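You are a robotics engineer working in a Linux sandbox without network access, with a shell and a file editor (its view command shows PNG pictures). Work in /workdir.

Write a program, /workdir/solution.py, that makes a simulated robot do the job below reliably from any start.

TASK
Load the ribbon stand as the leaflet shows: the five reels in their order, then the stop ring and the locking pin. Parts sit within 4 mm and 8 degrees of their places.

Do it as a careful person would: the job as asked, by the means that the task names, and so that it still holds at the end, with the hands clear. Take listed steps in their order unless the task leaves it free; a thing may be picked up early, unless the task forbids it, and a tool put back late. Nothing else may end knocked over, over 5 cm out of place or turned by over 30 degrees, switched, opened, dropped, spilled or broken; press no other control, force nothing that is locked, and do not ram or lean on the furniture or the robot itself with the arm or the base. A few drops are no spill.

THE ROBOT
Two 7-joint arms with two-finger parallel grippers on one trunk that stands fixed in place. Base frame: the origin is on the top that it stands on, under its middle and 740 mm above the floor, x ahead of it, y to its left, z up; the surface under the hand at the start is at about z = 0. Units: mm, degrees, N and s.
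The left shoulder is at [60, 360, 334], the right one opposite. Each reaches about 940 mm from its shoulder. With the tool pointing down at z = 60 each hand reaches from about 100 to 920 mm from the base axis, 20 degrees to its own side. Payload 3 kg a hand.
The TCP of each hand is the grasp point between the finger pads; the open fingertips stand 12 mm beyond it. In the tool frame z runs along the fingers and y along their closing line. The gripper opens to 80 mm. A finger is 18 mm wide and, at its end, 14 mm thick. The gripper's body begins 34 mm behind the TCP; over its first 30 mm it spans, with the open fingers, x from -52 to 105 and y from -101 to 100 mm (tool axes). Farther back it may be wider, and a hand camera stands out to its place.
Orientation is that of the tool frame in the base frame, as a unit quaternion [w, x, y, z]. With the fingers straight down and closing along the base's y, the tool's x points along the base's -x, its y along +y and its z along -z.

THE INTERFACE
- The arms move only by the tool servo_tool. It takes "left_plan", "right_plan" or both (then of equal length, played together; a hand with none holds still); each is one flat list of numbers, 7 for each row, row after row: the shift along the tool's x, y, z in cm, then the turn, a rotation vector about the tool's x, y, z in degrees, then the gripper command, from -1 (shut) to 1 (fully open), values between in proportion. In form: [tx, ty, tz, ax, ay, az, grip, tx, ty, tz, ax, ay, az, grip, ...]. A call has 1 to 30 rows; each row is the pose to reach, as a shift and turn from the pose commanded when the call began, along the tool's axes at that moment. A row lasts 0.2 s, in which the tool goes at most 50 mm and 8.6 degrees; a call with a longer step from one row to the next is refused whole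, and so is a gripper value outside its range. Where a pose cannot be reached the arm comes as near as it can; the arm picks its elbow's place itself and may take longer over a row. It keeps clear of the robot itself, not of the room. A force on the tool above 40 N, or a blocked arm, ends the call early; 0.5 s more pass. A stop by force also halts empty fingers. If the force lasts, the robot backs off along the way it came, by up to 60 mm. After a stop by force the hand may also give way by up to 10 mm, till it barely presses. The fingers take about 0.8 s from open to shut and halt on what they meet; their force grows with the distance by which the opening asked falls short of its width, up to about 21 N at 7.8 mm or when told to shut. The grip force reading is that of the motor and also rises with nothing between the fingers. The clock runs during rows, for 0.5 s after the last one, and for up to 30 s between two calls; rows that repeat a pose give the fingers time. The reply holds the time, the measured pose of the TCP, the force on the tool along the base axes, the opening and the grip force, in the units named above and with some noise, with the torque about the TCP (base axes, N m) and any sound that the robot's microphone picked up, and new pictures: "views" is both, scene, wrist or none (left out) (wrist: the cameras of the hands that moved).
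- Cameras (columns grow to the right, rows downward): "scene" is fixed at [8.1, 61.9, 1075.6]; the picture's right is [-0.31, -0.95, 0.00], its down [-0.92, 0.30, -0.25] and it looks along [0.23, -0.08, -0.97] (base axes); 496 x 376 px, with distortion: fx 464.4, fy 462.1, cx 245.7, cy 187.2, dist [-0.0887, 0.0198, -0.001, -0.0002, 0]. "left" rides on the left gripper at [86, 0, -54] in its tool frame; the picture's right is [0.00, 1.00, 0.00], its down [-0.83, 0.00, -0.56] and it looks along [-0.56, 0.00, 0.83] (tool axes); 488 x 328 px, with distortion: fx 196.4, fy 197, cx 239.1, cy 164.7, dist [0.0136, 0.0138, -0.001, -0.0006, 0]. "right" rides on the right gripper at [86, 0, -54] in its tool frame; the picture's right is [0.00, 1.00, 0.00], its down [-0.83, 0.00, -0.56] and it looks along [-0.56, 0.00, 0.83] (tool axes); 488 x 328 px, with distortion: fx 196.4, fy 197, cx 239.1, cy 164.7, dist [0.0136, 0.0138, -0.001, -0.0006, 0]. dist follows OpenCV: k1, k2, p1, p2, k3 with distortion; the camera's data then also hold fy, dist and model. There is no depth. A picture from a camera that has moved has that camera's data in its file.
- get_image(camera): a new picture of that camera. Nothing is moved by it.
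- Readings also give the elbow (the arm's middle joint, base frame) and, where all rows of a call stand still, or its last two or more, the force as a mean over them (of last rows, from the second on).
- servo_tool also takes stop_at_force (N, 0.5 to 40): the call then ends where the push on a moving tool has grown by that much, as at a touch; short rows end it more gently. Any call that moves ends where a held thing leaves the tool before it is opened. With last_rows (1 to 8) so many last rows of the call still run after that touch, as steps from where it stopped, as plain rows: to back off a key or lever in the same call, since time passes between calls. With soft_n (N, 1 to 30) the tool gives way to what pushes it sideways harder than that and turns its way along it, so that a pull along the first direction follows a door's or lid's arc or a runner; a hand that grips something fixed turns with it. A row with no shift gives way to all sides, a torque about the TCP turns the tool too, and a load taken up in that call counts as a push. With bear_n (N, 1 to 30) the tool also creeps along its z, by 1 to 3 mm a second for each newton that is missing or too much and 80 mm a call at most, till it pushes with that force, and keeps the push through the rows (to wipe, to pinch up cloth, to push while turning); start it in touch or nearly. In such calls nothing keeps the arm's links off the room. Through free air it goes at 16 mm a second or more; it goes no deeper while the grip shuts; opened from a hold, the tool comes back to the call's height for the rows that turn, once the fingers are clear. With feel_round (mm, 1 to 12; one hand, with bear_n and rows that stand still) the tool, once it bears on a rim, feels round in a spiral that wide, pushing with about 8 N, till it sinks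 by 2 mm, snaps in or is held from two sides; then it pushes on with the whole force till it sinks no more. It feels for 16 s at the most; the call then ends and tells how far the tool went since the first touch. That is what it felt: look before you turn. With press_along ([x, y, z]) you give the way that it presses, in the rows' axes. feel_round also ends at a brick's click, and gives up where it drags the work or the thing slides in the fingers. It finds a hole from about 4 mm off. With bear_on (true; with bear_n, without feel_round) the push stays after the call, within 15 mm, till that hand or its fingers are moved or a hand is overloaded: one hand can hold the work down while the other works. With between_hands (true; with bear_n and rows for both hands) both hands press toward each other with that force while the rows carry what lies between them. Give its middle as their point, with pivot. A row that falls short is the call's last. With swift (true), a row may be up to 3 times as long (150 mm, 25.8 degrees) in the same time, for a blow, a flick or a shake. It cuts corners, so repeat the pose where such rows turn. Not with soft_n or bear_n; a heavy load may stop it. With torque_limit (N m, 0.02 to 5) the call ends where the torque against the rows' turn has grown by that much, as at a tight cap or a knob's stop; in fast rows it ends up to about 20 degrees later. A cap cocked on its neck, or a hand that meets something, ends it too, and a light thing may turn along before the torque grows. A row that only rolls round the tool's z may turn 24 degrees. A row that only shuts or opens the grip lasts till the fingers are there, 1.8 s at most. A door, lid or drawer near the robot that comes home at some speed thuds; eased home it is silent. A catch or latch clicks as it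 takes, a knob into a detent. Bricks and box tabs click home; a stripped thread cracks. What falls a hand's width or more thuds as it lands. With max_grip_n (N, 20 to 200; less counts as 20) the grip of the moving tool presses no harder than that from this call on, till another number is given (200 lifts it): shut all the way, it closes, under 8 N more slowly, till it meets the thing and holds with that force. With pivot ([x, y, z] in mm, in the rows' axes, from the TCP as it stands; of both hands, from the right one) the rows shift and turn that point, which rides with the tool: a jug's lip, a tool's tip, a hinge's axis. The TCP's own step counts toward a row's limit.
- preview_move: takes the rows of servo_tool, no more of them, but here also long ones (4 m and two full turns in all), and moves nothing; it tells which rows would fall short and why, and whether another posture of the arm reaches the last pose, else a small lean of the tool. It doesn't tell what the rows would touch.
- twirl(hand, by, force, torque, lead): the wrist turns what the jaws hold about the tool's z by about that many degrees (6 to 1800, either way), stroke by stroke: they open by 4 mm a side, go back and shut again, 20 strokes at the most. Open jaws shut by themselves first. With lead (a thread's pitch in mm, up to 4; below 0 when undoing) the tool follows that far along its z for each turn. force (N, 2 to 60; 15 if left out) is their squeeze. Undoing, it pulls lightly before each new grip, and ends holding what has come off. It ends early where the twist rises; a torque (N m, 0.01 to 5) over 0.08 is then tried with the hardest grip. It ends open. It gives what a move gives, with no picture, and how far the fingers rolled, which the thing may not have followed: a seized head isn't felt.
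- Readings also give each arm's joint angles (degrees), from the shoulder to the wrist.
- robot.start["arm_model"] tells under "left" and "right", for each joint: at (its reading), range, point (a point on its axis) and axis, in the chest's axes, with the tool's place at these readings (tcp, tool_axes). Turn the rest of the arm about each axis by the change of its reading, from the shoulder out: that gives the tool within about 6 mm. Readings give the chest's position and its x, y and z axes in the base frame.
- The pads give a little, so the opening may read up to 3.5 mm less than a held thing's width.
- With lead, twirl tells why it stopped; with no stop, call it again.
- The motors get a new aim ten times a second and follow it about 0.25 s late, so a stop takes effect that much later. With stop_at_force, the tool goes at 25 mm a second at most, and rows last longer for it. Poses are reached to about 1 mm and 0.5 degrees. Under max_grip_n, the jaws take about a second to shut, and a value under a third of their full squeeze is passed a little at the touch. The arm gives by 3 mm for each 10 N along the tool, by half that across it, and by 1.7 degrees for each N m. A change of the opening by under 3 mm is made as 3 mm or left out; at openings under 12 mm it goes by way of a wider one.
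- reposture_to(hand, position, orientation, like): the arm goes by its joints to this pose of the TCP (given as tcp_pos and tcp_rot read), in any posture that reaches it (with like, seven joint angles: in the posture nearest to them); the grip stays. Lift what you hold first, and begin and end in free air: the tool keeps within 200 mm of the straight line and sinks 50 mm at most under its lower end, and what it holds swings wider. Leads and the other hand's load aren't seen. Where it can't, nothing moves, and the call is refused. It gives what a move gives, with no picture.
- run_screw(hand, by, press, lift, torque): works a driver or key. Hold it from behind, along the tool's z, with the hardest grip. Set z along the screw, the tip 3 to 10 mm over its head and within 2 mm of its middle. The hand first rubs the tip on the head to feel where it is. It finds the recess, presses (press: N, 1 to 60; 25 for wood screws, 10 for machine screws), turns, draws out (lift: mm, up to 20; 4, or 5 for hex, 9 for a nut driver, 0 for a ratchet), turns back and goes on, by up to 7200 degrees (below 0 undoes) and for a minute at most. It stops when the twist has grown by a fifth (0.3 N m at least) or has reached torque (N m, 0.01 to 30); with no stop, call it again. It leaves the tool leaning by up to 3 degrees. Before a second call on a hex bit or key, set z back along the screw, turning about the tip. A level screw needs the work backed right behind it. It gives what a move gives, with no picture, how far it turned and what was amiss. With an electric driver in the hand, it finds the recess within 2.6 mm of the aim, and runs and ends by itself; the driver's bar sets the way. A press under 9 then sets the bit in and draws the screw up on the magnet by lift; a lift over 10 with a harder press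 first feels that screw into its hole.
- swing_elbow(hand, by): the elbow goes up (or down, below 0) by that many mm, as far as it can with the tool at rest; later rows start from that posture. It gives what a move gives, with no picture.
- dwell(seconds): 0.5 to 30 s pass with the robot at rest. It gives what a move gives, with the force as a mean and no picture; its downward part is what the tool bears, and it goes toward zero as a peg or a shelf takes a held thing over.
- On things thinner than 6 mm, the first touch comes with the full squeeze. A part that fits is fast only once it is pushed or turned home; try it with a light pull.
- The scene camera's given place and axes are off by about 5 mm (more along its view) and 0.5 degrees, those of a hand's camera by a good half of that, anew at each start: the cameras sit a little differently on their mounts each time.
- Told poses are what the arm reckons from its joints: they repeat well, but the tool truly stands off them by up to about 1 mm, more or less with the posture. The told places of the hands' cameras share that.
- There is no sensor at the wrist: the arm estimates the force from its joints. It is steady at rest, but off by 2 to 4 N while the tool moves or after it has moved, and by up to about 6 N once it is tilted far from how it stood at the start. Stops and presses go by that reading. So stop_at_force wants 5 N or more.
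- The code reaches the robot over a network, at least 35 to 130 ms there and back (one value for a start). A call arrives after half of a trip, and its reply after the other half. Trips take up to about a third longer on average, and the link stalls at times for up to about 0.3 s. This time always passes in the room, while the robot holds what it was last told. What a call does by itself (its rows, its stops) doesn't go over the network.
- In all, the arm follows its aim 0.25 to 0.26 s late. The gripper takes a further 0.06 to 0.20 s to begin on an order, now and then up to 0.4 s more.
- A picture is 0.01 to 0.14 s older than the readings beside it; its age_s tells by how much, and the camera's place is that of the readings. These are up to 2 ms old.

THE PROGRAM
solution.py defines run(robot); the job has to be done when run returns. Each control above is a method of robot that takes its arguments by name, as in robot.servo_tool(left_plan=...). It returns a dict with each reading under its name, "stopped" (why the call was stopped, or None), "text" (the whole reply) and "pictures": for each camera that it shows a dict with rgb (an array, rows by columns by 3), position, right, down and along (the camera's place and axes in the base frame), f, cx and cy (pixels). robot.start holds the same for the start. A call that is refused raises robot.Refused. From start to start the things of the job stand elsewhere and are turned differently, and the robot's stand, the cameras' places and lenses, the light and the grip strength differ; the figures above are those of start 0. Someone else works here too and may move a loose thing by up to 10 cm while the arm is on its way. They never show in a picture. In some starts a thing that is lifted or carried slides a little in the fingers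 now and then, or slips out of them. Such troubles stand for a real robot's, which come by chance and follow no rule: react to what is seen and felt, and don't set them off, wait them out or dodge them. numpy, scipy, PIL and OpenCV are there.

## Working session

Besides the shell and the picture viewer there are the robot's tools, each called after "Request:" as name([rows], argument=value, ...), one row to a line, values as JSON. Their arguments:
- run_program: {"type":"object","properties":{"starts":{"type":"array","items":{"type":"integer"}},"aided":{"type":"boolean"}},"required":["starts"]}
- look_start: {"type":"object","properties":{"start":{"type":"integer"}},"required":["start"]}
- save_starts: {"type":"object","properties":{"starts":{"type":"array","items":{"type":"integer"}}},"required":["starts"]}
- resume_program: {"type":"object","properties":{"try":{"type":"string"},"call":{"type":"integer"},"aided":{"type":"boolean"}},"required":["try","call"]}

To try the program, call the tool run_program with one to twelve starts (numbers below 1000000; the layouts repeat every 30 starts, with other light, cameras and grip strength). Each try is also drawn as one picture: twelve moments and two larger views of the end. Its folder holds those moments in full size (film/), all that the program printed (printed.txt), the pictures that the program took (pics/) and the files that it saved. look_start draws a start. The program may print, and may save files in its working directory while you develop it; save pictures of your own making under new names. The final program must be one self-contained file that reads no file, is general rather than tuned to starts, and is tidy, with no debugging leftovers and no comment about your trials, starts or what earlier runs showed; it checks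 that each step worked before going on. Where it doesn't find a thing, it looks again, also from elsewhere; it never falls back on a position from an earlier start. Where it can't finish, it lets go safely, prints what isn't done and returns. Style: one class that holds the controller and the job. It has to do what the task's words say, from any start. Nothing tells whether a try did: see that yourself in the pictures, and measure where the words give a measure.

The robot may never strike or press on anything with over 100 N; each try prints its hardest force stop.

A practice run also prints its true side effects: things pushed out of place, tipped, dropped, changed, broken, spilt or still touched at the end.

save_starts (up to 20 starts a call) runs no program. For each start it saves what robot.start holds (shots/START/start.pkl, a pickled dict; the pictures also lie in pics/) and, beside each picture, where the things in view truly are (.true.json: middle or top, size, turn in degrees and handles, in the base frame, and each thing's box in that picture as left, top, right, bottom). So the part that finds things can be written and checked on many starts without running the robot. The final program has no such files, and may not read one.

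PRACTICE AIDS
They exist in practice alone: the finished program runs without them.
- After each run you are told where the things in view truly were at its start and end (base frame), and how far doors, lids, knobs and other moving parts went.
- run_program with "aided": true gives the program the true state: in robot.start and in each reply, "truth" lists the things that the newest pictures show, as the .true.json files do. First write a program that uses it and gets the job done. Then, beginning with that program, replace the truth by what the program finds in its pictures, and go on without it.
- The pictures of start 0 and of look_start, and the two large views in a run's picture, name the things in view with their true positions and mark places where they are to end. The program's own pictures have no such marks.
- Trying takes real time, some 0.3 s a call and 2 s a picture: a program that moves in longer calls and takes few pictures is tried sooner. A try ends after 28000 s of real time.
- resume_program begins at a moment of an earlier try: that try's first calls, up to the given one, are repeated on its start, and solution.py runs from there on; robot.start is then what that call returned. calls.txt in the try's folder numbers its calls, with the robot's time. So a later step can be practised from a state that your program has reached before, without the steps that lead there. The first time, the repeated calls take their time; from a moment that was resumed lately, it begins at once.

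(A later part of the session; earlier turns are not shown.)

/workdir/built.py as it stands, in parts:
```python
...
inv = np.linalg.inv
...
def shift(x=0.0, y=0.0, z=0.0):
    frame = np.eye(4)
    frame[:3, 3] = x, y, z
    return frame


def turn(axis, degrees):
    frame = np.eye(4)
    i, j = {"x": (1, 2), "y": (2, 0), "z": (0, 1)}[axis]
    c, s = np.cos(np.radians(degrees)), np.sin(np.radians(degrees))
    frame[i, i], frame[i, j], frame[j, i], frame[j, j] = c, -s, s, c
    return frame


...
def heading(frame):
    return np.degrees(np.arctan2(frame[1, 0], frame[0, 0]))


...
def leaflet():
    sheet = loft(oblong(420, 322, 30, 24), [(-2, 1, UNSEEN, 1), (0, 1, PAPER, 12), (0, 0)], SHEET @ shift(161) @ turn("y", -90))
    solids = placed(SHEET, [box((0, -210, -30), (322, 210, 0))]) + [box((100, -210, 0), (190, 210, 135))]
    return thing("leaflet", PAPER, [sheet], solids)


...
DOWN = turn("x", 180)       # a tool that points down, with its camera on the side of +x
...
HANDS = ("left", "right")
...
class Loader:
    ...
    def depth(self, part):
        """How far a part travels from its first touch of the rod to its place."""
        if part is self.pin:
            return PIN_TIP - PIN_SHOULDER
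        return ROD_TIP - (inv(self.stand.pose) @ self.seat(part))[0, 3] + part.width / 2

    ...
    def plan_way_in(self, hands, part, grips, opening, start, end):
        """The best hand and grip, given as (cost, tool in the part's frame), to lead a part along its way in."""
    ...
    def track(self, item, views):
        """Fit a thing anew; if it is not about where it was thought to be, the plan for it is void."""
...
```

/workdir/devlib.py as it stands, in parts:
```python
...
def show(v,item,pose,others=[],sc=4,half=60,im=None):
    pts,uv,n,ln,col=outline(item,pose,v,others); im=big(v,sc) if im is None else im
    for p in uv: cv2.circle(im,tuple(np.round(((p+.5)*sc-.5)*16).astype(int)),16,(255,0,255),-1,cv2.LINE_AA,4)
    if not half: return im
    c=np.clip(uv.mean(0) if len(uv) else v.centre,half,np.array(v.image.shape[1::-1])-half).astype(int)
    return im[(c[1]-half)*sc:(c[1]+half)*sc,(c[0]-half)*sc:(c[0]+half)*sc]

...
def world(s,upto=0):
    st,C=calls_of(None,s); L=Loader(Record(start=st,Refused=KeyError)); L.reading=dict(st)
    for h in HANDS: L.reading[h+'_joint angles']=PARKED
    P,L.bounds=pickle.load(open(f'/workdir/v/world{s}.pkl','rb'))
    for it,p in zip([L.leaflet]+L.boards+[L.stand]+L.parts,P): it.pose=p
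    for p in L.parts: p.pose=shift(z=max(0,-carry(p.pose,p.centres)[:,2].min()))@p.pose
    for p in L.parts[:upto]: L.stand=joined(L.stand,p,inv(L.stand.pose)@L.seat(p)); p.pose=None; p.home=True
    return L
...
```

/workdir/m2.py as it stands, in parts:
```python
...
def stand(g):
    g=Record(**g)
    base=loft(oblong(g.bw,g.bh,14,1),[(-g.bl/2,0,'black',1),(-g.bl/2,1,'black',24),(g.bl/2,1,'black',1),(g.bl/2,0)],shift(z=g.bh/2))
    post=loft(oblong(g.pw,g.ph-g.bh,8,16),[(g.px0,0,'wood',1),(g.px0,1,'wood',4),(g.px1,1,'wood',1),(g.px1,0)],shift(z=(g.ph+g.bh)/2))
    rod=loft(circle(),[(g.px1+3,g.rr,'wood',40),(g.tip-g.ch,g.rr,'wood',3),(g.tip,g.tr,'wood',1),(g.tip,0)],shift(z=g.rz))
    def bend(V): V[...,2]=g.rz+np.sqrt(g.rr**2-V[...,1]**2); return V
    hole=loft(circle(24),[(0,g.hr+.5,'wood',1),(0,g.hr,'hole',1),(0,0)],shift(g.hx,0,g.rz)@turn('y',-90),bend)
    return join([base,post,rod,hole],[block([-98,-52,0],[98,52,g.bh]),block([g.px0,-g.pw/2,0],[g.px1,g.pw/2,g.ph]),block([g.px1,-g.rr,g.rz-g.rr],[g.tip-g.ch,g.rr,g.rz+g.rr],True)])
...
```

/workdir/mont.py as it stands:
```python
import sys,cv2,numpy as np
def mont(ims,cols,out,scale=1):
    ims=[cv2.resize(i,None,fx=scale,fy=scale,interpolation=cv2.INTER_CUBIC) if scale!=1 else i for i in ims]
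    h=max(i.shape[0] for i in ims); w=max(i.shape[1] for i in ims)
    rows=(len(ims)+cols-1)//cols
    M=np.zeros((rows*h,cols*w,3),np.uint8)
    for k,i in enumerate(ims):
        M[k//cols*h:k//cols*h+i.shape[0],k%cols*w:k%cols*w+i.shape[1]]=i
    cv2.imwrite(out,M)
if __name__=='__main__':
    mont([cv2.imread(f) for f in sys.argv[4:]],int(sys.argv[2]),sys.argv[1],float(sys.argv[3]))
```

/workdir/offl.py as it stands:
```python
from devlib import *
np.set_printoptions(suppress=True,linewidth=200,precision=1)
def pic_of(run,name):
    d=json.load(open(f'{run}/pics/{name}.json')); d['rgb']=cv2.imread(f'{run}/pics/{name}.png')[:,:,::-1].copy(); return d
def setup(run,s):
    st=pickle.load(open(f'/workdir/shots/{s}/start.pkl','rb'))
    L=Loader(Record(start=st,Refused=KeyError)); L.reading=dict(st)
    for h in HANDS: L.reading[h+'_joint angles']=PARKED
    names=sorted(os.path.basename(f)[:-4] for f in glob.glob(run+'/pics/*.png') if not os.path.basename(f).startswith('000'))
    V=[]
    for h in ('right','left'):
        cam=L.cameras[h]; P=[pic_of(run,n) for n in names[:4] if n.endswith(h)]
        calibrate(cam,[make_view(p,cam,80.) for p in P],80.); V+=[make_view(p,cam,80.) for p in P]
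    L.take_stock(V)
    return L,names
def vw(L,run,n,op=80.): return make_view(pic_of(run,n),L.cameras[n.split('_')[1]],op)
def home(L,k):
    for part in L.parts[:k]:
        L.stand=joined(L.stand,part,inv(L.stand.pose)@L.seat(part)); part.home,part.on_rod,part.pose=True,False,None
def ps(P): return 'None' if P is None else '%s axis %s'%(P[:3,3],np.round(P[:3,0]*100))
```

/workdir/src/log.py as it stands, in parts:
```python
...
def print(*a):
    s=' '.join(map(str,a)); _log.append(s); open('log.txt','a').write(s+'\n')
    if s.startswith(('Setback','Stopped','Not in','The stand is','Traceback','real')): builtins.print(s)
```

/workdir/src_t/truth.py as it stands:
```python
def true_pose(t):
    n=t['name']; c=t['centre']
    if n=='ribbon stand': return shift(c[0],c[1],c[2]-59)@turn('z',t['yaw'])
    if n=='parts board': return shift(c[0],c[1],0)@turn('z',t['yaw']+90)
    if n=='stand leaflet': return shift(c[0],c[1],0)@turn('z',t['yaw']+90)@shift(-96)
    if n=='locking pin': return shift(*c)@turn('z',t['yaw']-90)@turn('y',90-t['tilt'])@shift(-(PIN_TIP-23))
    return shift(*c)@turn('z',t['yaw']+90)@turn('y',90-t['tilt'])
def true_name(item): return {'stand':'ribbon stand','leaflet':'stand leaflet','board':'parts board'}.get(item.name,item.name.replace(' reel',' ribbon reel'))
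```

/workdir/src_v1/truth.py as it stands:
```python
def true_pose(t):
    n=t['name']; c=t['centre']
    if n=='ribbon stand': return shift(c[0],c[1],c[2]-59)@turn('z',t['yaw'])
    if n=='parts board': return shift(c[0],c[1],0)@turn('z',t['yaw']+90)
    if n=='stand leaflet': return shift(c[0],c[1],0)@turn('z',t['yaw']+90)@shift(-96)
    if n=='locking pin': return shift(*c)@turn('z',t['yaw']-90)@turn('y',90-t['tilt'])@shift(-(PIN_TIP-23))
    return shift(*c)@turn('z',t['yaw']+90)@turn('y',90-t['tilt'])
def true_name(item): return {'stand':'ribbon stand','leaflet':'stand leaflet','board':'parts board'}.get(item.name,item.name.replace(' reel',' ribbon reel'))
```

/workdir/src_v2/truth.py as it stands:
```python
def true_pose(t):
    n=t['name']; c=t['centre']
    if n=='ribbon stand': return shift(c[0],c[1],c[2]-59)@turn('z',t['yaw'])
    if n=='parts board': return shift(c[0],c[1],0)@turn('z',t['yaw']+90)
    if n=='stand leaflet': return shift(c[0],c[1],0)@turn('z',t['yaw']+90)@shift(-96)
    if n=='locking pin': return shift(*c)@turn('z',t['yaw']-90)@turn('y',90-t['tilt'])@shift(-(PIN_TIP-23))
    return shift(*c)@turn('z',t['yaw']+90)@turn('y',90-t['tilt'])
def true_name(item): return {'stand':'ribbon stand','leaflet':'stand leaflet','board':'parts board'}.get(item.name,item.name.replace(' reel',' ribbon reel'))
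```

View /workdir/v/a257.png

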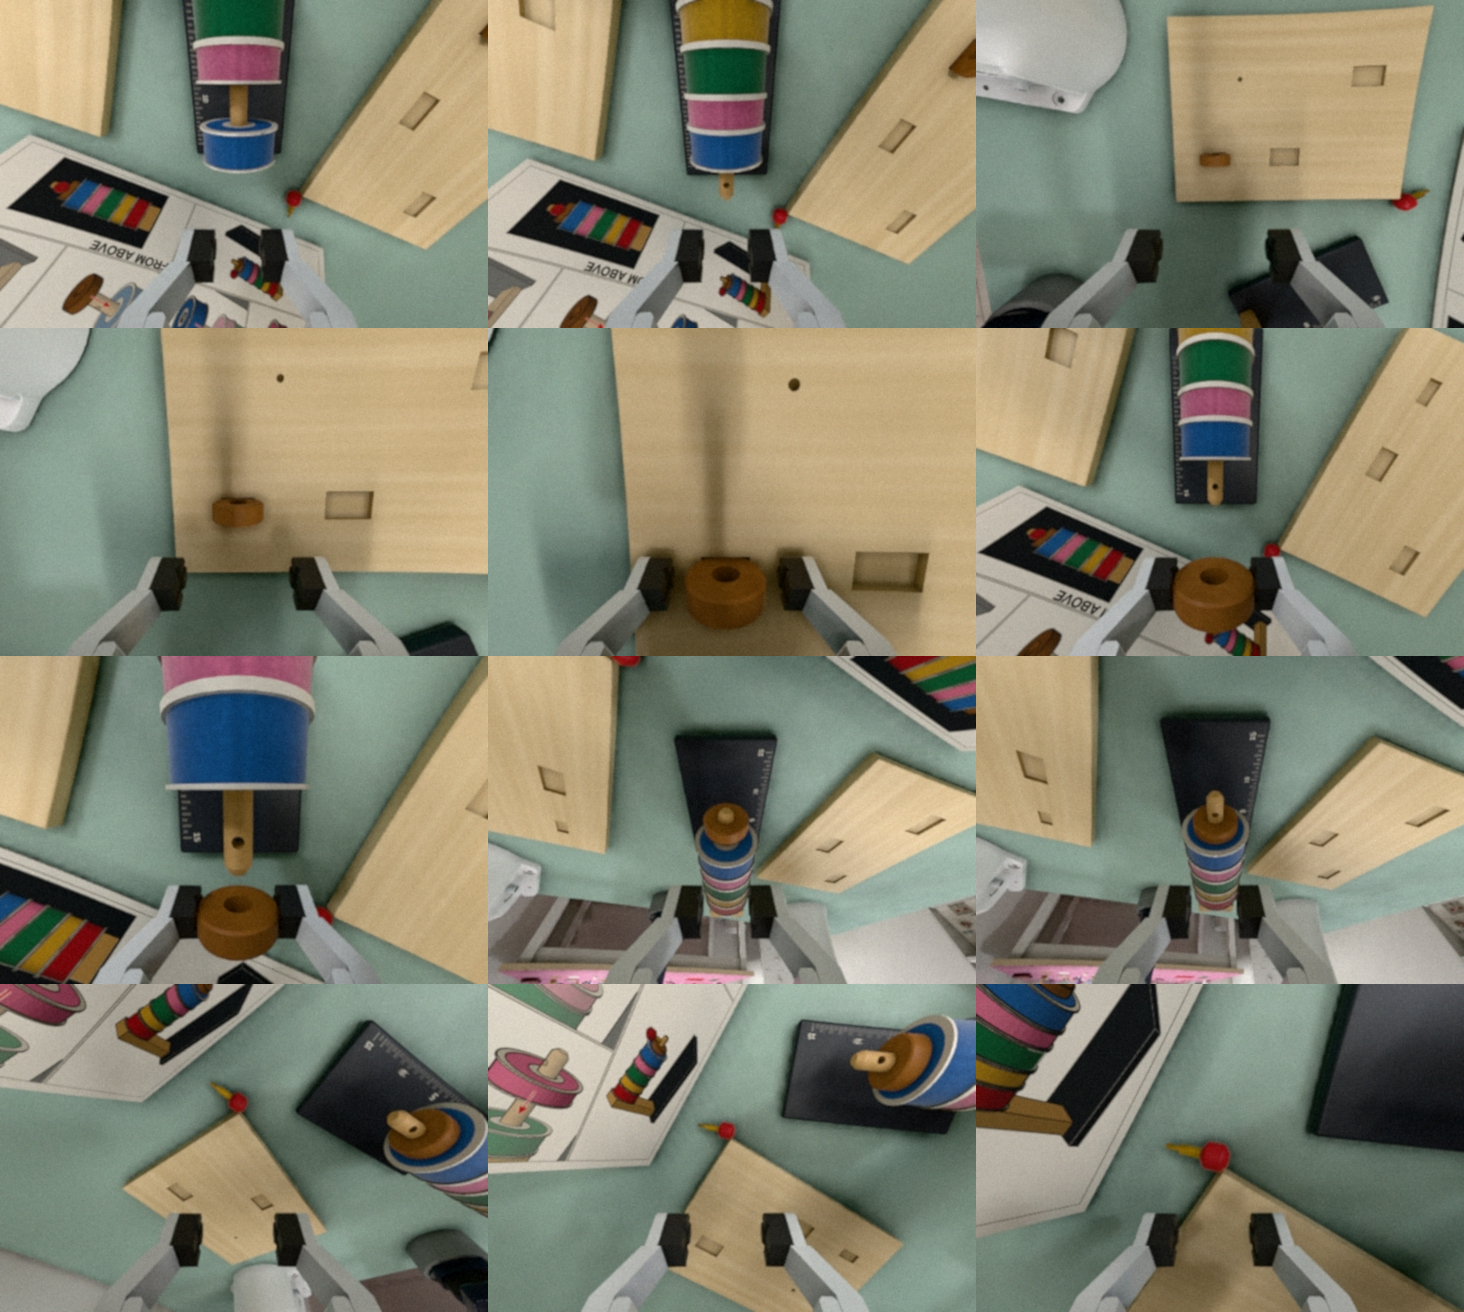

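View /workdir/v/b257.png

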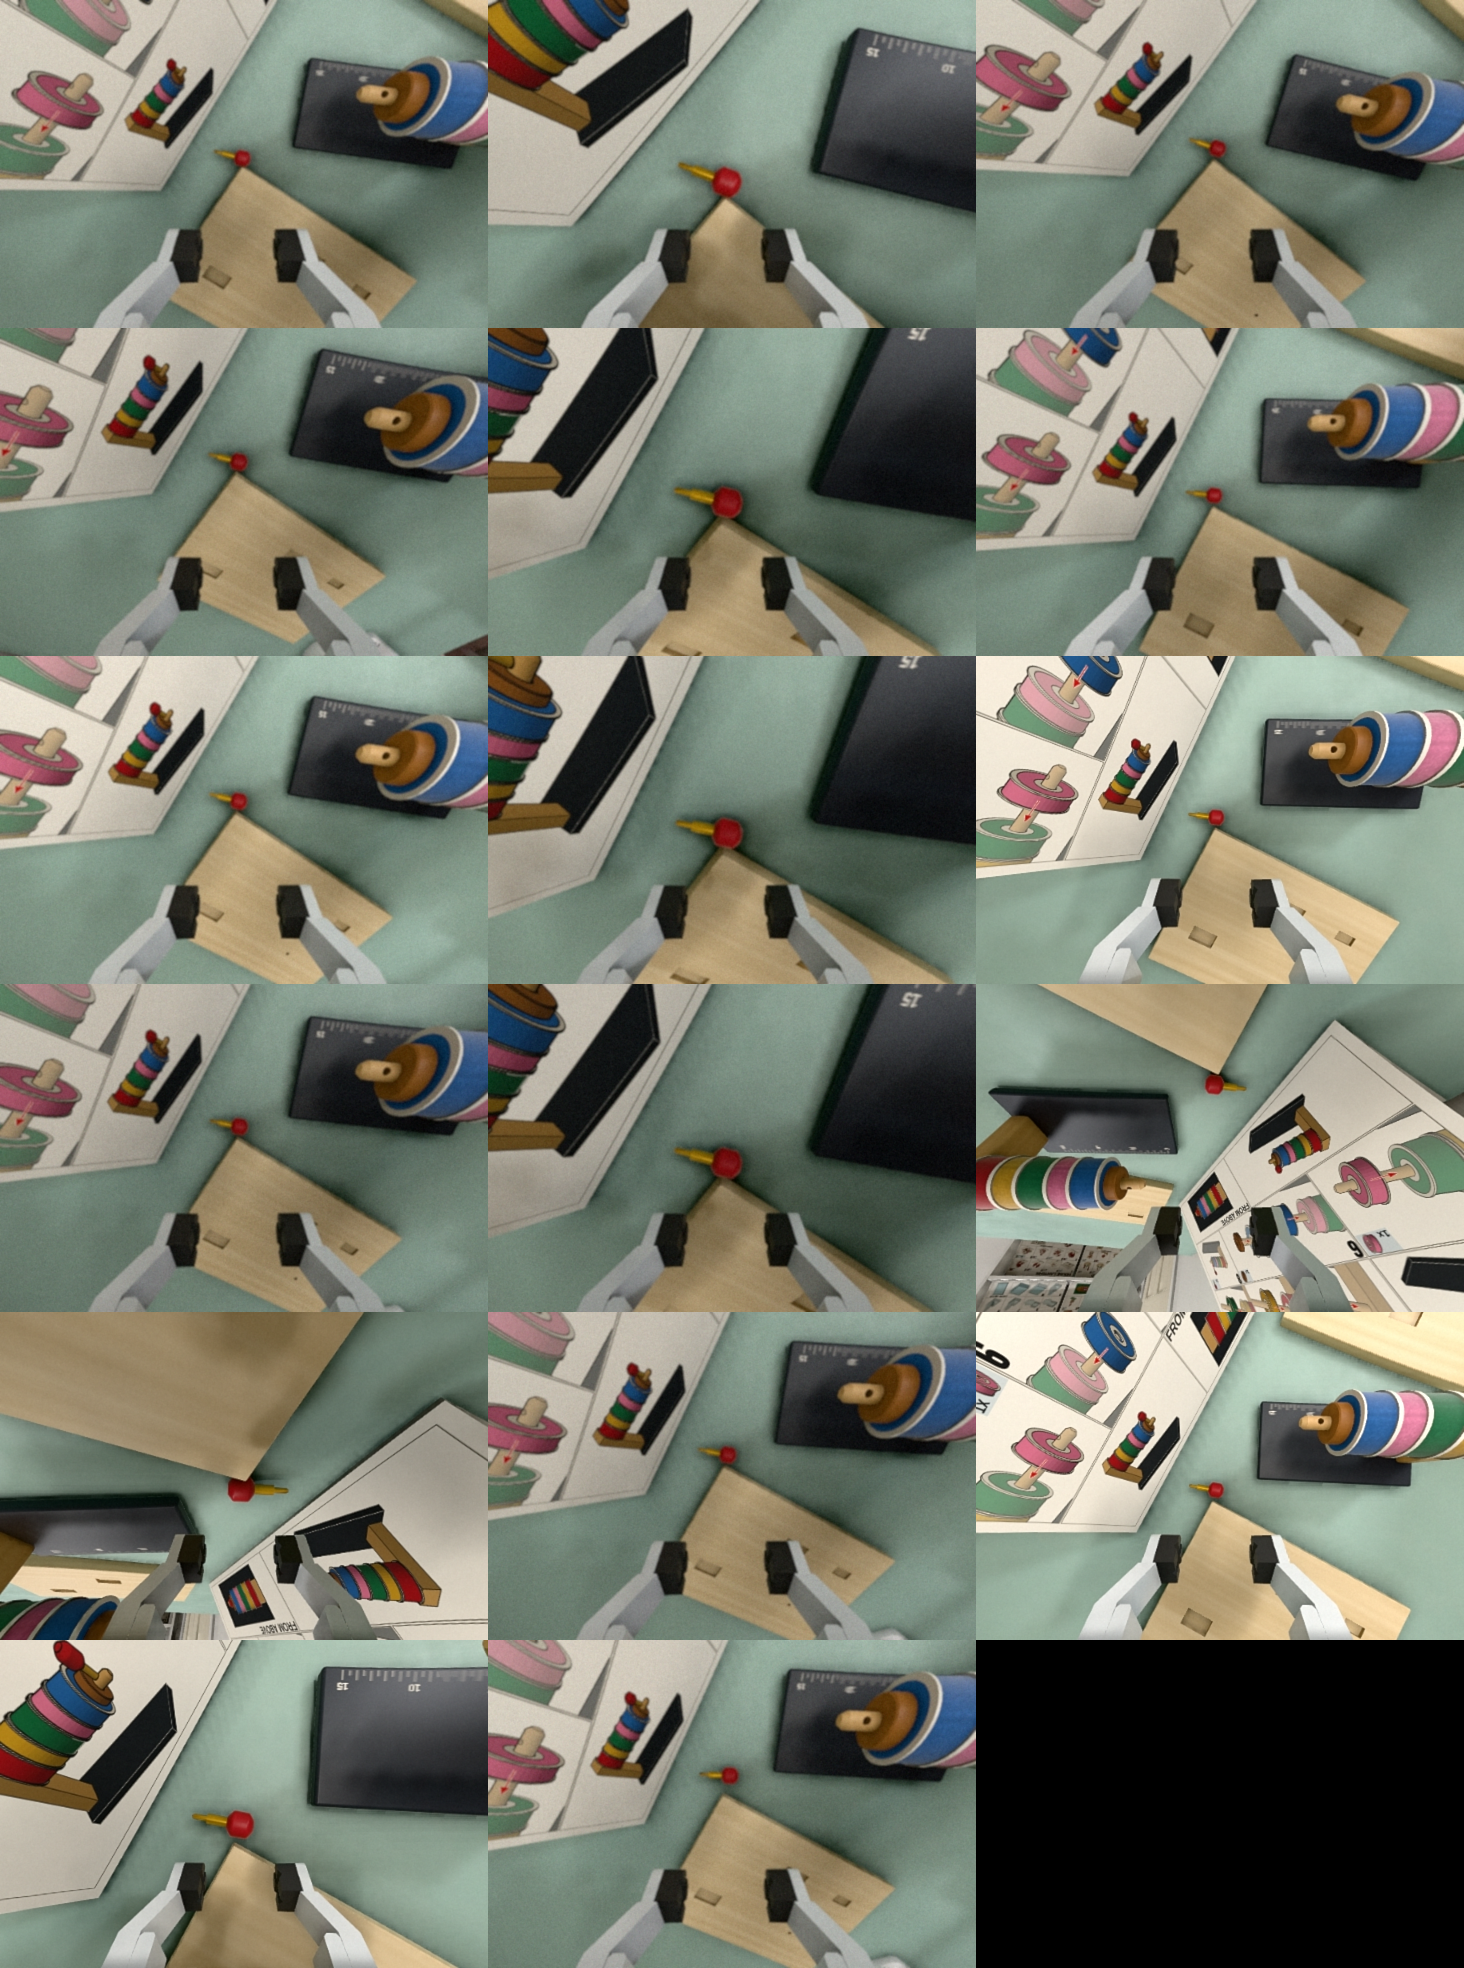

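```bash
cd /workdir; cat > z3.py <<'EOF'
from offl import *
run='runs/064_start257'; L,names=setup(run,257); print('first',ps(L.pin.pose)); home(L,6); pin=L.pin
print([ps(b.pose) for b in L.boards], ps(L.stand.pose), ps(L.leaflet.pose))
d={k:v for k,v in vars(L).items() if k not in('robot','viewpoints','troubles','overview')}
pickle.dump(d,open('v/L257.pkl','wb'))
ims=[]
for grp in (['392_right'],['396_right','398_right'],['408_right','410_right'],['417_right'],['420_right','422_right'],['428_right'],['432_right','434_right'],['443_left'],['449_right','452_right'],['461_left','463_left'],['472_right'],['479_left','481_left'],['491_right']):
    V=[]
    for n in grp:
        V.append(vw(L,run,n,36))
        try: L.track(pin,V); m='ok'
        except RuntimeError as e: m=str(e)
        print(' ',n,ps(pin.pose),m,L.last[3], 'cam',V[-1].eye[:3,3])
        v=V[-1]; v.rgb=v.picture['rgb']; ims.append(show(v,pin,pin.pose,sc=4,half=40))
    print()
mont(ims,5,'v/c257.png')
EOF
time python3 z3.py; sed -n '330,440p' runs/064_start257/calls.txt | awk '{printf "%s %s %s | ", $1,$2,$4}'
```

```text
first [466.4 142.8   9.8] axis [-79.  61.  -0.]
['[318.3 254.5   0. ] axis [100.  -1.   0.]', '[ 351.8 -222.1    0. ] axis [-100.   -6.    0.]'] [349.9   6.    0. ] axis [91. 41.  0.] [518.5  17.1   0. ] axis [100.   0.   0.]
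  392_right [468.  142.    9.8] axis [-84.  54.   0.] ok [0.71, 0.63, 0.67, 0.46, 254.0, 258.0, 254.0, 265.0] cam [535.2  92.7 224.3]

  396_right [468.7 141.3   9.8] axis [-83.  55.   0.] ok [0.62, 0.55, 0.7, 0.42, 215.0, 214.0, 218.0, 229.0] cam [487.2 107.7 249.7]
  398_right [468.2 141.4   9.8] axis [-85.  53.   0.] ok [0.6, 0.57, 0.61, 0.36, 883.0, 902.0, 876.0, 971.0] cam [488.5 107.4 143.3]

  408_right [464.1 139.1   9.8] axis [-62.  79.  -0.] the locking pin has moved [0.66, 0.61, 0.63, 0.42, 184.0, 202.0, 186.0, 211.0] cam [485.  113.2 255.3]
  410_right [464.  138.7   9.8] axis [-61.  79.  -0.] ok [0.62, 0.6, 0.6, 0.61, 851.0, 868.0, 846.0, 879.0] cam [472.5 129.6 150.4]

  417_right [463.7 133.4   9.8] axis [-42.  91.   0.] the locking pin has moved [0.69, 0.81, 0.79, 0.64, 207.0, 207.0, 206.0, 215.0] cam [491.  103.7 250.4]

  420_right [463.4 133.8   9.8] axis [-42.  91.   0.] ok [0.74, 0.64, 0.65, 0.56, 234.0, 241.0, 235.0, 255.0] cam [498.6  81.3 237.6]
  422_right [463.3 133.1  11.5] axis [-11.  99.   0.] the locking pin has moved [0.55, 0.55, 0.46, 0.54, 953.0, 1093.0, 1001.0, 1135.0] cam [498.8  82.1 132.3]

  428_right [464.  132.4   9.8] axis [-38.  93.   0.] the locking pin has moved [0.66, 0.68, 0.67, 0.48, 145.0, 185.0, 152.0, 191.0] cam [471.3 113.1 260.2]

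  432_right [463.6 133.7   9.8] axis [-38.  92.   0.] ok [0.71, 0.71, 0.76, 0.56, 217.0, 222.0, 224.0, 233.0] cam [494.3  86.4 244.7]
  434_right [463.2 133.   11.1] axis [-10. 100.   0.] the locking pin has moved [0.59, 0.5, 0.44, 0.54, 923.0, 1040.0, 1017.0, 1072.0] cam [497.1  76.4 134.3]

  443_left [463.1 135.9   9.8] axis [-37.  93.   0.] the locking pin has moved [0.76, 0.77, 0.76, 0.48, 152.0, 187.0, 152.0, 189.0] cam [478.4 103.2 264.5]

  449_right [463.4 133.6  10. ] axis [-42.  90.   5.] ok [0.61, 0.61, 0.72, 0.5, 226.0, 224.0, 223.0, 235.0] cam [490.4  87.8 244.7]
  452_right [463.2 133.1  11.6] axis [-10.  99.   0.] the locking pin has moved [0.52, 0.51, 0.43, 0.41, 936.0, 1082.0, 1034.0, 1152.0] cam [497.3  82.8 134.2]

  461_left [460.  134.4   9.8] axis [-34.  94.   0.] the locking pin has moved [0.62, 0.68, 0.65, 0.72, 262.0, 265.0, 263.0, 265.0] cam [409.3 242.1 207.1]
  463_left [460.6 134.1   9.8] axis [-37.  93.  -0.] ok [0.64, 0.65, 0.65, 0.71, 713.0, 715.0, 724.0, 732.0] cam [415. 245. 102.]

  472_right [461.4 132.5   9.8] axis [-33.  95.   0.] ok [0.81, 0.79, 0.82, 0.6, 226.0, 225.0, 222.0, 236.0] cam [486.7  84.8 244.7]

  479_left [461.1 134.2   9.8] axis [-31.  95.   0.] ok [0.9, 0.89, 0.9, 0.63, 176.0, 177.0, 177.0, 182.0] cam [466.2 121.8 273. ]
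  481_left [461.1 134.4   9.8] axis [-32.  95.   0.] ok [0.91, 0.9, 0.9, 0.9, 745.0, 742.0, 746.0, 747.0] cam [466.4 122.9 159.2]

  491_right [462.9 121.9  10.2] axis [-42.  90.  11.] ok [0.29, 0.42, 0.28, 0.66, -63.0, 170.0, -68.0, 178.0] cam [486.   84.7 244.1]

330 643.4 servo_tool | 331 644.4 servo_tool | 332 645.6 servo_tool | 333 646.6 servo_tool | 334 647.7 servo_tool | 335 652.7 reposture_to | 336 654.1 servo_tool | 337 654.2 get_image | 338 658.2 servo_tool | 339 659.8 servo_tool | 340 662.0 servo_tool | 341 662.8 servo_tool | 342 664.0 servo_tool | 343 665.0 reposture_to | 344 666.0 servo_tool | 345 666.1 get_image | 346 675.0 reposture_to | 347 676.2 servo_tool | 348 676.3 get_image | 349 698.5 reposture_to | 350 699.5 servo_tool | 351 699.6 get_image | 352 705.9 servo_tool | 353 706.0 get_image | 354 709.3 servo_tool | 355 710.1 servo_tool | 356 710.9 servo_tool | 357 712.1 servo_tool | 358 713.1 servo_tool | 359 714.7 servo_tool | 360 741.6 reposture_to | 361 742.6 servo_tool | 362 742.7 get_image | 363 748.9 servo_tool | 364 749.0 get_image | 365 752.7 servo_tool | 366 753.9 servo_tool | 367 755.7 servo_tool | 368 786.7 reposture_to | 369 787.7 servo_tool | 370 787.9 get_image | 371 818.9 reposture_to | 372 819.9 servo_tool | 373 820.0 get_image | 374 826.1 servo_tool | 375 826.2 get_image | 376 827.3 servo_tool | 377 828.9 servo_tool | 378 860.2 reposture_to | 379 861.2 servo_tool | 380 861.4 get_image | 381 892.6 reposture_to | 382 893.6 servo_tool | 383 893.7 get_image | 384 899.5 servo_tool | 385 899.6 get_image | 386 900.7 servo_tool | 387 902.3 servo_tool | 388 934.9 reposture_to | 389 937.5 reposture_to | 390 939.6 reposture_to | 391 941.7 reposture_to | 392 942.9 servo_tool | 393 943.0 get_image | 394 975.1 reposture_to | 395 977.4 reposture_to | 396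 980.0 reposture_to | 397 982.6 reposture_to | 398 983.6 servo_tool | 399 983.7 get_image | 400 990.3 servo_tool | 401 990.4 get_image | 402 993.8 servo_tool | 403 994.8 servo_tool | 404 996.4 servo_tool | 405 1028.3 reposture_to | 406 1030.3 reposture_to | 407 1032.3 reposture_to | 408 1034.3 reposture_to | 409 1035.4 servo_tool | 410 1035.5 get_image | 411 1041.4 servo_tool | 412 1041.5 get_image | 413 1042.7 servo_tool | 414 1044.4 servo_tool | 415 1076.4 reposture_to | 416 1078.5 reposture_to | 417 1081.1 reposture_to | 418 1083.7 reposture_to | 419 1084.7 servo_tool | 420 1084.8 get_image | 421 1117.5 reposture_to | 422 1119.5 reposture_to | 423 1121.6 reposture_to | 424 1123.7 reposture_to | 425 1124.7 servo_tool | 426 1124.8 get_image | 427 1130.8 servo_tool | 428 1130.9 get_image | 429 1134.5 servo_tool | 430 1135.7 servo_tool | 431 1137.3 servo_tool | 432 1169.3 reposture_to | 433 1171.6 reposture_to | 434 1174.2 reposture_to | 435 1176.2 reposture_to | 436 1177.2 servo_tool | 437 1177.3 get_image | 438 1180.2 reposture_to | 439 1182.2 reposture_to | 
real	0m17.746s
user	0m17.715s
sys	0m0.256s
```

View /workdir/v/c257.png

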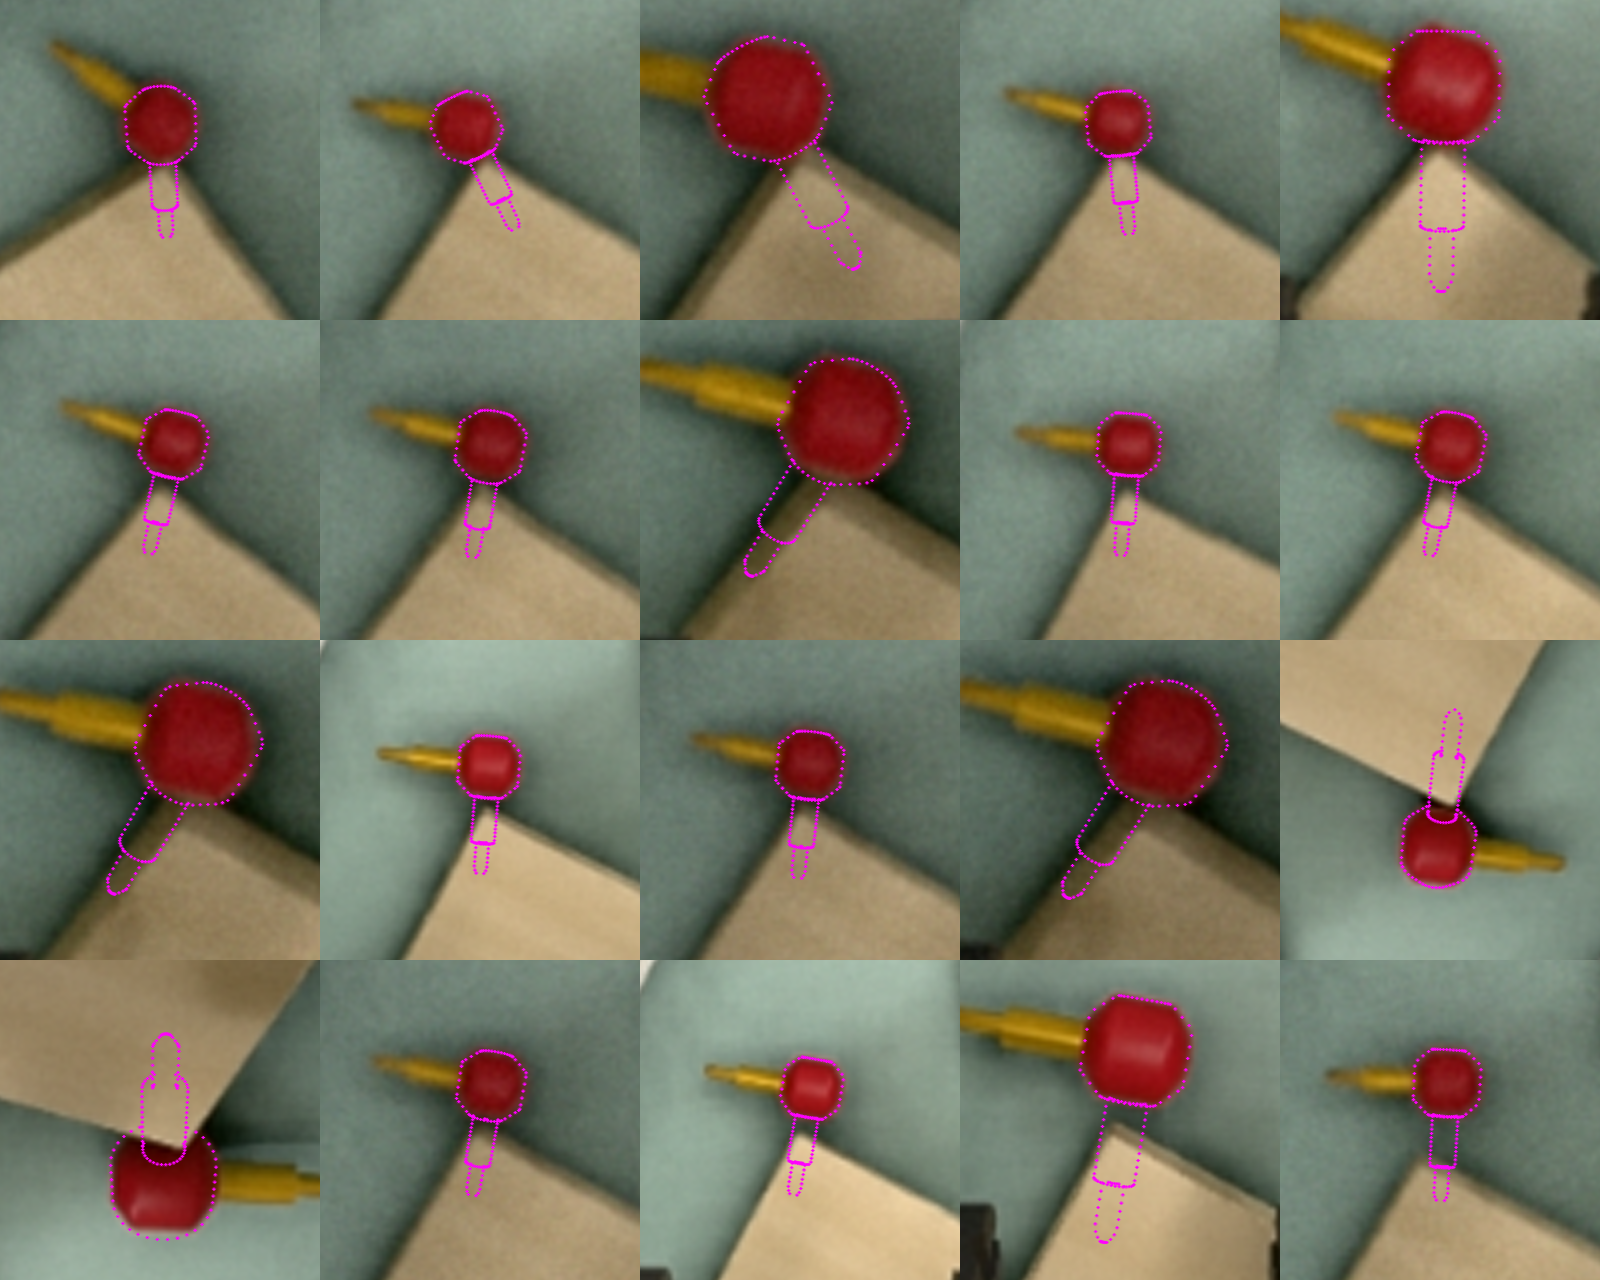

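```bash
cd /workdir; sed -n 57,100p devlib.py; echo ----; cat mc7.py; ls v/world*.pkl | wc -l
```

```text
def world(s,upto=0):
    st,C=calls_of(None,s); L=Loader(Record(start=st,Refused=KeyError)); L.reading=dict(st)
    for h in HANDS: L.reading[h+'_joint angles']=PARKED
    P,L.bounds=pickle.load(open(f'/workdir/v/world{s}.pkl','rb'))
    for it,p in zip([L.leaflet]+L.boards+[L.stand]+L.parts,P): it.pose=p
    for p in L.parts: p.pose=shift(z=max(0,-carry(p.pose,p.centres)[:,2].min()))@p.pose
    for p in L.parts[:upto]: L.stand=joined(L.stand,p,inv(L.stand.pose)@L.seat(p)); p.pose=None; p.home=True
    return L
def plot(L,extra=[]):
    xs,ys=np.arange(760,-100,-2.),np.arange(620,-620,-2.); G=np.dstack(np.meshgrid(xs,ys,[0.],indexing='ij')); im=np.full(G.shape[:2]+(3,),255,np.uint8)
    for z,c in ((8,(150,200,235)),(40,(120,120,120)),(100,(60,60,60))): im[distance(L.room()[1:],G+[0,0,z])<0]=c
    for p in L.parts:
        if p.pose is not None:
            for q in carry(p.pose,p.centres[::3]): cv2.circle(im,(int((620-q[1])/2),int((760-q[0])/2)),0,PAL[p.colour].tolist())
    return im
def state(d,s,call,hand,upto,load=None):
    """offline Loader at a call of a run"""
    L=world(s,upto); st,C=calls_of(d,s); L.reading=[r for n,k,r in C[:call] if not isinstance(r,str) and 'left_tcp_pos' in r][-1]; L.hand=hand
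    if load is not None:
        p=L.parts[upto]; L.load=Record(part=p,frame=load,width=L.width(),setbacks=0)
    return L
def restored(d,s,call):
    path=run_dir(d,s); st,C=pickle.load(open(path+'/calls.pkl','rb')); S=pickle.load(open(path+'/states.pkl','rb'))
    L=Loader(Record(start=st,Refused=KeyError)); vars(L).update(S[call]); L.C=C
    for v in L.overview: v.image=v.image.astype(np.float32); v.maps=likeness(v.image)
    return L
def chain(L,p,steps=7):
    """planning-only walk through fetch(); returns text"""
    out=''
    def pick(part,plan):
        L.hand=plan.hand; tool=L.make_room(part,plan.grip.tool,plan.grip.span,1.0)[1]; L.held=inv(tool)@plan.grip.frame; L.did='pick %s%.1f %s'%(plan.hand[0],plan.cost,np.array(plan.grip.key)); L.done=True
    def set_down(spots):
        q=L.plan_set_down(L.hand,p,L.held,spots); L.done=False
        if q.cost<np.inf: p.pose=q.tool@L.held; p.pose=shift(z=-carry(p.pose,p.centres)[:,2].min())@p.pose
        L.did+=' -> %s %s %.1f'%(p.pose[:2,3].round(),'flat' if abs(p.pose[2,0])>.7 else 'rim',q.cost)
    def drag(part,plan): part.pose=plan.grip.pull@part.pose; L.did='drag %.1f %s'%(plan.cost,plan.grip.pull[:2,3].round()); L.done=False
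    L.pick,L.set_down,L.drag=pick,set_down,drag
    for k in range(steps):
        try: L.fetch(p)
        except RuntimeError: return out+' | NONE'
        out+=' | '+L.did
        if L.done: return out
    return out+' | ENDLESS'
----
from devlib import *
np.set_printoptions(suppress=True,linewidth=190,precision=0)
def scene(seed):
    """a part dropped at the line-up, resting on or by the stand's base"""
    rng=np.random.default_rng(seed); s=rng.integers(30,60); k=rng.choice([0,1,2,3,4,5,5,6,6,6]); L=world(s,k); p=L.parts[k]
    while True:
        xy=(L.stand.pose@shift(*rng.normal([64 if p is L.pin else 85,0],[22,25])))[:2,3]; flat=rng.random()<.75 and p is not L.pin
        P=shift(*xy)@turn('z',rng.uniform(0,360))@turn('y',90*flat); pts=carry(P,p.centres)
        f=L.floor(P[None,:3,3]); P=shift(z=f[0]-pts[:,2].min())@P
        if distance(L.room(p),carry(P,p.centres)).min()>-.1: break
    p.pose=P; return s,L,p,flat
if __name__=='__main__':
  for seed in eval(sys.argv[1]):
    s,L,p,flat=scene(seed); t=time.process_time(); rel=inv(L.stand.pose)@p.pose
    out='%d s%d yaw %.0f %s %s at %s h%.0f'%(seed,s,heading(L.stand.pose),p.name,'flat' if flat else 'rim',rel[:3,3],heading(rel))
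    r=L.plan_pick(p,L.rough_grips(p),lambda *a:0,{}); out+=' rough %.1f'%r.cost
    if r.cost>12: d=L.plan_drag(p); out+=' drag %.1f'%d.cost+' NONE'*int(min(r.cost,d.cost)==np.inf)
    print(out,'t%.0f'%(time.process_time()-t),flush=True)
30
```

```bash
cd /workdir; cat > z4.py <<'EOF'
from devlib import *
np.set_printoptions(suppress=True,linewidth=190,precision=0)
# which mount pitches / rolls are possible for side 180 grips
for s in range(30,60):
    out='%d yaw %4.0f:'%(s,heading(world(s).stand.pose))
    for k in (0,4,5):
        L=world(s,k); p=L.parts[k]; out+='  | '+p.name[:4]
        for pitch in (25,35,45):
            grip=turn('y',-pitch)@DOWN@turn('z',180); held=inv(grip)
            held=shift(*(np.array([0,0,0])))@held
            grip=shift(-8*(k==5)-3)@grip
            end=L.depth(p)-p.width-8; res=[]
            for rolls in (range(-45,46,15),(-75,-60,60,75)):
                gr=[(abs(r)/15,turn('x',r)@grip) for r in rolls]
                res.append(L.plan_way_in(HANDS,p,gr,2*p.radius+7,L.depth(p)+15,end).cost)
            out+=' %d:%.0f/%.0f'%(pitch,*res)
    print(out,flush=True)
EOF
time python3 z4.py
```

```text
30 yaw   35:  | red  25:1/5 35:inf/inf 45:inf/inf  | blue 25:1/5 35:inf/inf 45:inf/inf  | stop 25:1/5 35:inf/inf 45:inf/inf
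31 yaw  -42:  | red  25:1/5 35:1/inf 45:1/inf  | blue 25:1/5 35:1/inf 45:1/inf  | stop 25:1/5 35:1/inf 45:1/inf
32 yaw   28:  | red  25:1/5 35:1/inf 45:1/inf  | blue 25:1/5 35:1/inf 45:1/inf  | stop 25:1/5 35:1/inf 45:1/inf
33 yaw -155:  | red  25:7/inf 35:22/inf 45:inf/inf  | blue 25:7/inf 35:22/inf 45:inf/inf  | stop 25:7/inf 35:23/inf 45:inf/inf
34 yaw  156:  | red  25:inf/inf 35:inf/inf 45:inf/inf  | blue 25:inf/inf 35:inf/inf 45:inf/inf  | stop 25:inf/inf 35:inf/inf 45:inf/inf
35 yaw  159:  | red  25:3/inf 35:4/inf 45:5/inf  | blue 25:3/inf 35:4/inf 45:5/inf  | stop 25:3/9 35:4/inf 45:5/inf
36 yaw  167:  | red  25:inf/inf 35:inf/inf 45:6/inf  | blue 25:inf/inf 35:inf/inf 45:6/inf  | stop 25:inf/inf 35:inf/inf 45:6/inf
37 yaw  -98:  | red  25:2/inf 35:3/inf 45:21/inf  | blue 25:2/inf 35:3/inf 45:4/inf  | stop 25:2/inf 35:3/inf 45:4/inf
38 yaw  158:  | red  25:inf/inf 35:inf/inf 45:inf/inf  | blue 25:inf/inf 35:inf/inf 45:inf/inf  | stop 25:inf/inf 35:inf/inf 45:inf/inf
39 yaw   -3:  | red  25:1/5 35:1/5 45:1/7  | blue 25:1/5 35:1/5 45:1/7  | stop 25:1/5 35:1/5 45:1/7
40 yaw  146:  | red  25:inf/inf 35:inf/inf 45:inf/inf  | blue 25:inf/inf 35:inf/inf 45:inf/inf  | stop 25:inf/inf 35:inf/inf 45:inf/inf
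41 yaw   15:  | red  25:1/5 35:1/5 45:1/5  | blue 25:1/5 35:1/5 45:1/5  | stop 25:1/5 35:1/5 45:1/5
42 yaw  156:  | red  25:2/8 35:4/9 45:4/inf  | blue 25:2/8 35:4/9 45:4/inf  | stop 25:2/8 35:4/9 45:4/inf
43 yaw  -18:  | red  25:inf/inf 35:inf/inf 45:inf/inf  | blue 25:inf/inf 35:inf/inf 45:inf/inf  | stop 25:inf/inf 35:inf/inf 45:inf/inf
44 yaw -175:  | red  25:2/19 35:4/18 45:4/inf  | blue 25:2/19 35:4/18 45:4/inf  | stop 25:2/19 35:4/9 45:4/inf
45 yaw  144:  | red  25:5/inf 35:6/inf 45:5/inf  | blue 25:5/inf 35:6/inf 45:5/inf  | stop 25:5/inf 35:6/inf 45:5/inf
46 yaw -145:  | red  25:18/inf 35:inf/inf 45:inf/inf  | blue 25:18/inf 35:inf/inf 45:inf/inf  | stop 25:18/inf 35:inf/inf 45:inf/inf
47 yaw   25:  | red  25:1/inf 35:1/inf 45:inf/inf  | blue 25:1/inf 35:1/inf 45:inf/inf  | stop 25:1/inf 35:inf/inf 45:inf/inf
48 yaw  -97:  | red  25:2/5 35:2/inf 45:inf/inf  | blue 25:2/5 35:2/inf 45:3/inf  | stop 25:2/5 35:2/inf 45:3/inf
49 yaw  152:  | red  25:inf/inf 35:inf/inf 45:inf/inf  | blue 25:inf/inf 35:inf/inf 45:inf/inf  | stop 25:inf/inf 35:inf/inf 45:inf/inf
50 yaw   22:  | red  25:1/5 35:1/5 45:1/5  | blue 25:1/5 35:1/5 45:1/5  | stop 25:1/5 35:1/5 45:1/5
51 yaw   42:  | red  25:1/inf 35:1/inf 45:1/inf  | blue 25:1/5 35:1/inf 45:1/inf  | stop 25:1/5 35:1/inf 45:1/inf
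52 yaw  -10:  | red  25:1/5 35:1/5 45:1/6  | blue 25:1/5 35:1/5 45:1/6  | stop 25:1/5 35:1/5 45:1/6
53 yaw   17:  | red  25:1/5 35:1/5 45:1/6  | blue 25:1/5 35:1/5 45:1/6  | stop 25:1/5 35:1/5 45:1/6
54 yaw -165:  | red  25:4/inf 35:inf/inf 45:22/inf  | blue 25:4/inf 35:inf/inf 45:22/inf  | stop 25:4/inf 35:inf/inf 45:22/inf
55 yaw -110:  | red  25:4/inf 35:5/inf 45:17/inf  | blue 25:4/7 35:5/inf 45:17/inf  | stop 25:4/7 35:5/inf 45:17/inf
56 yaw    6:  | red  25:1/5 35:1/5 45:1/5  | blue 25:1/5 35:1/5 45:1/5  | stop 25:1/5 35:1/5 45:1/5
57 yaw  139:  | red  25:inf/inf 35:inf/inf 45:inf/inf  | blue 25:inf/inf 35:inf/inf 45:inf/inf  | stop 25:inf/inf 35:inf/inf 45:inf/inf
58 yaw -178:  | red  25:4/5 35:6/inf 45:18/inf  | blue 25:4/5 35:6/inf 45:18/inf  | stop 25:4/5 35:6/inf 45:19/inf
59 yaw  160:  | red  25:inf/inf 35:inf/inf 45:inf/inf  | blue 25:inf/inf 35:inf/inf 45:inf/inf  | stop 25:inf/inf 35:inf/inf 45:inf/inf
real	0m40.805s
user	0m40.337s
sys	0m0.572s
```

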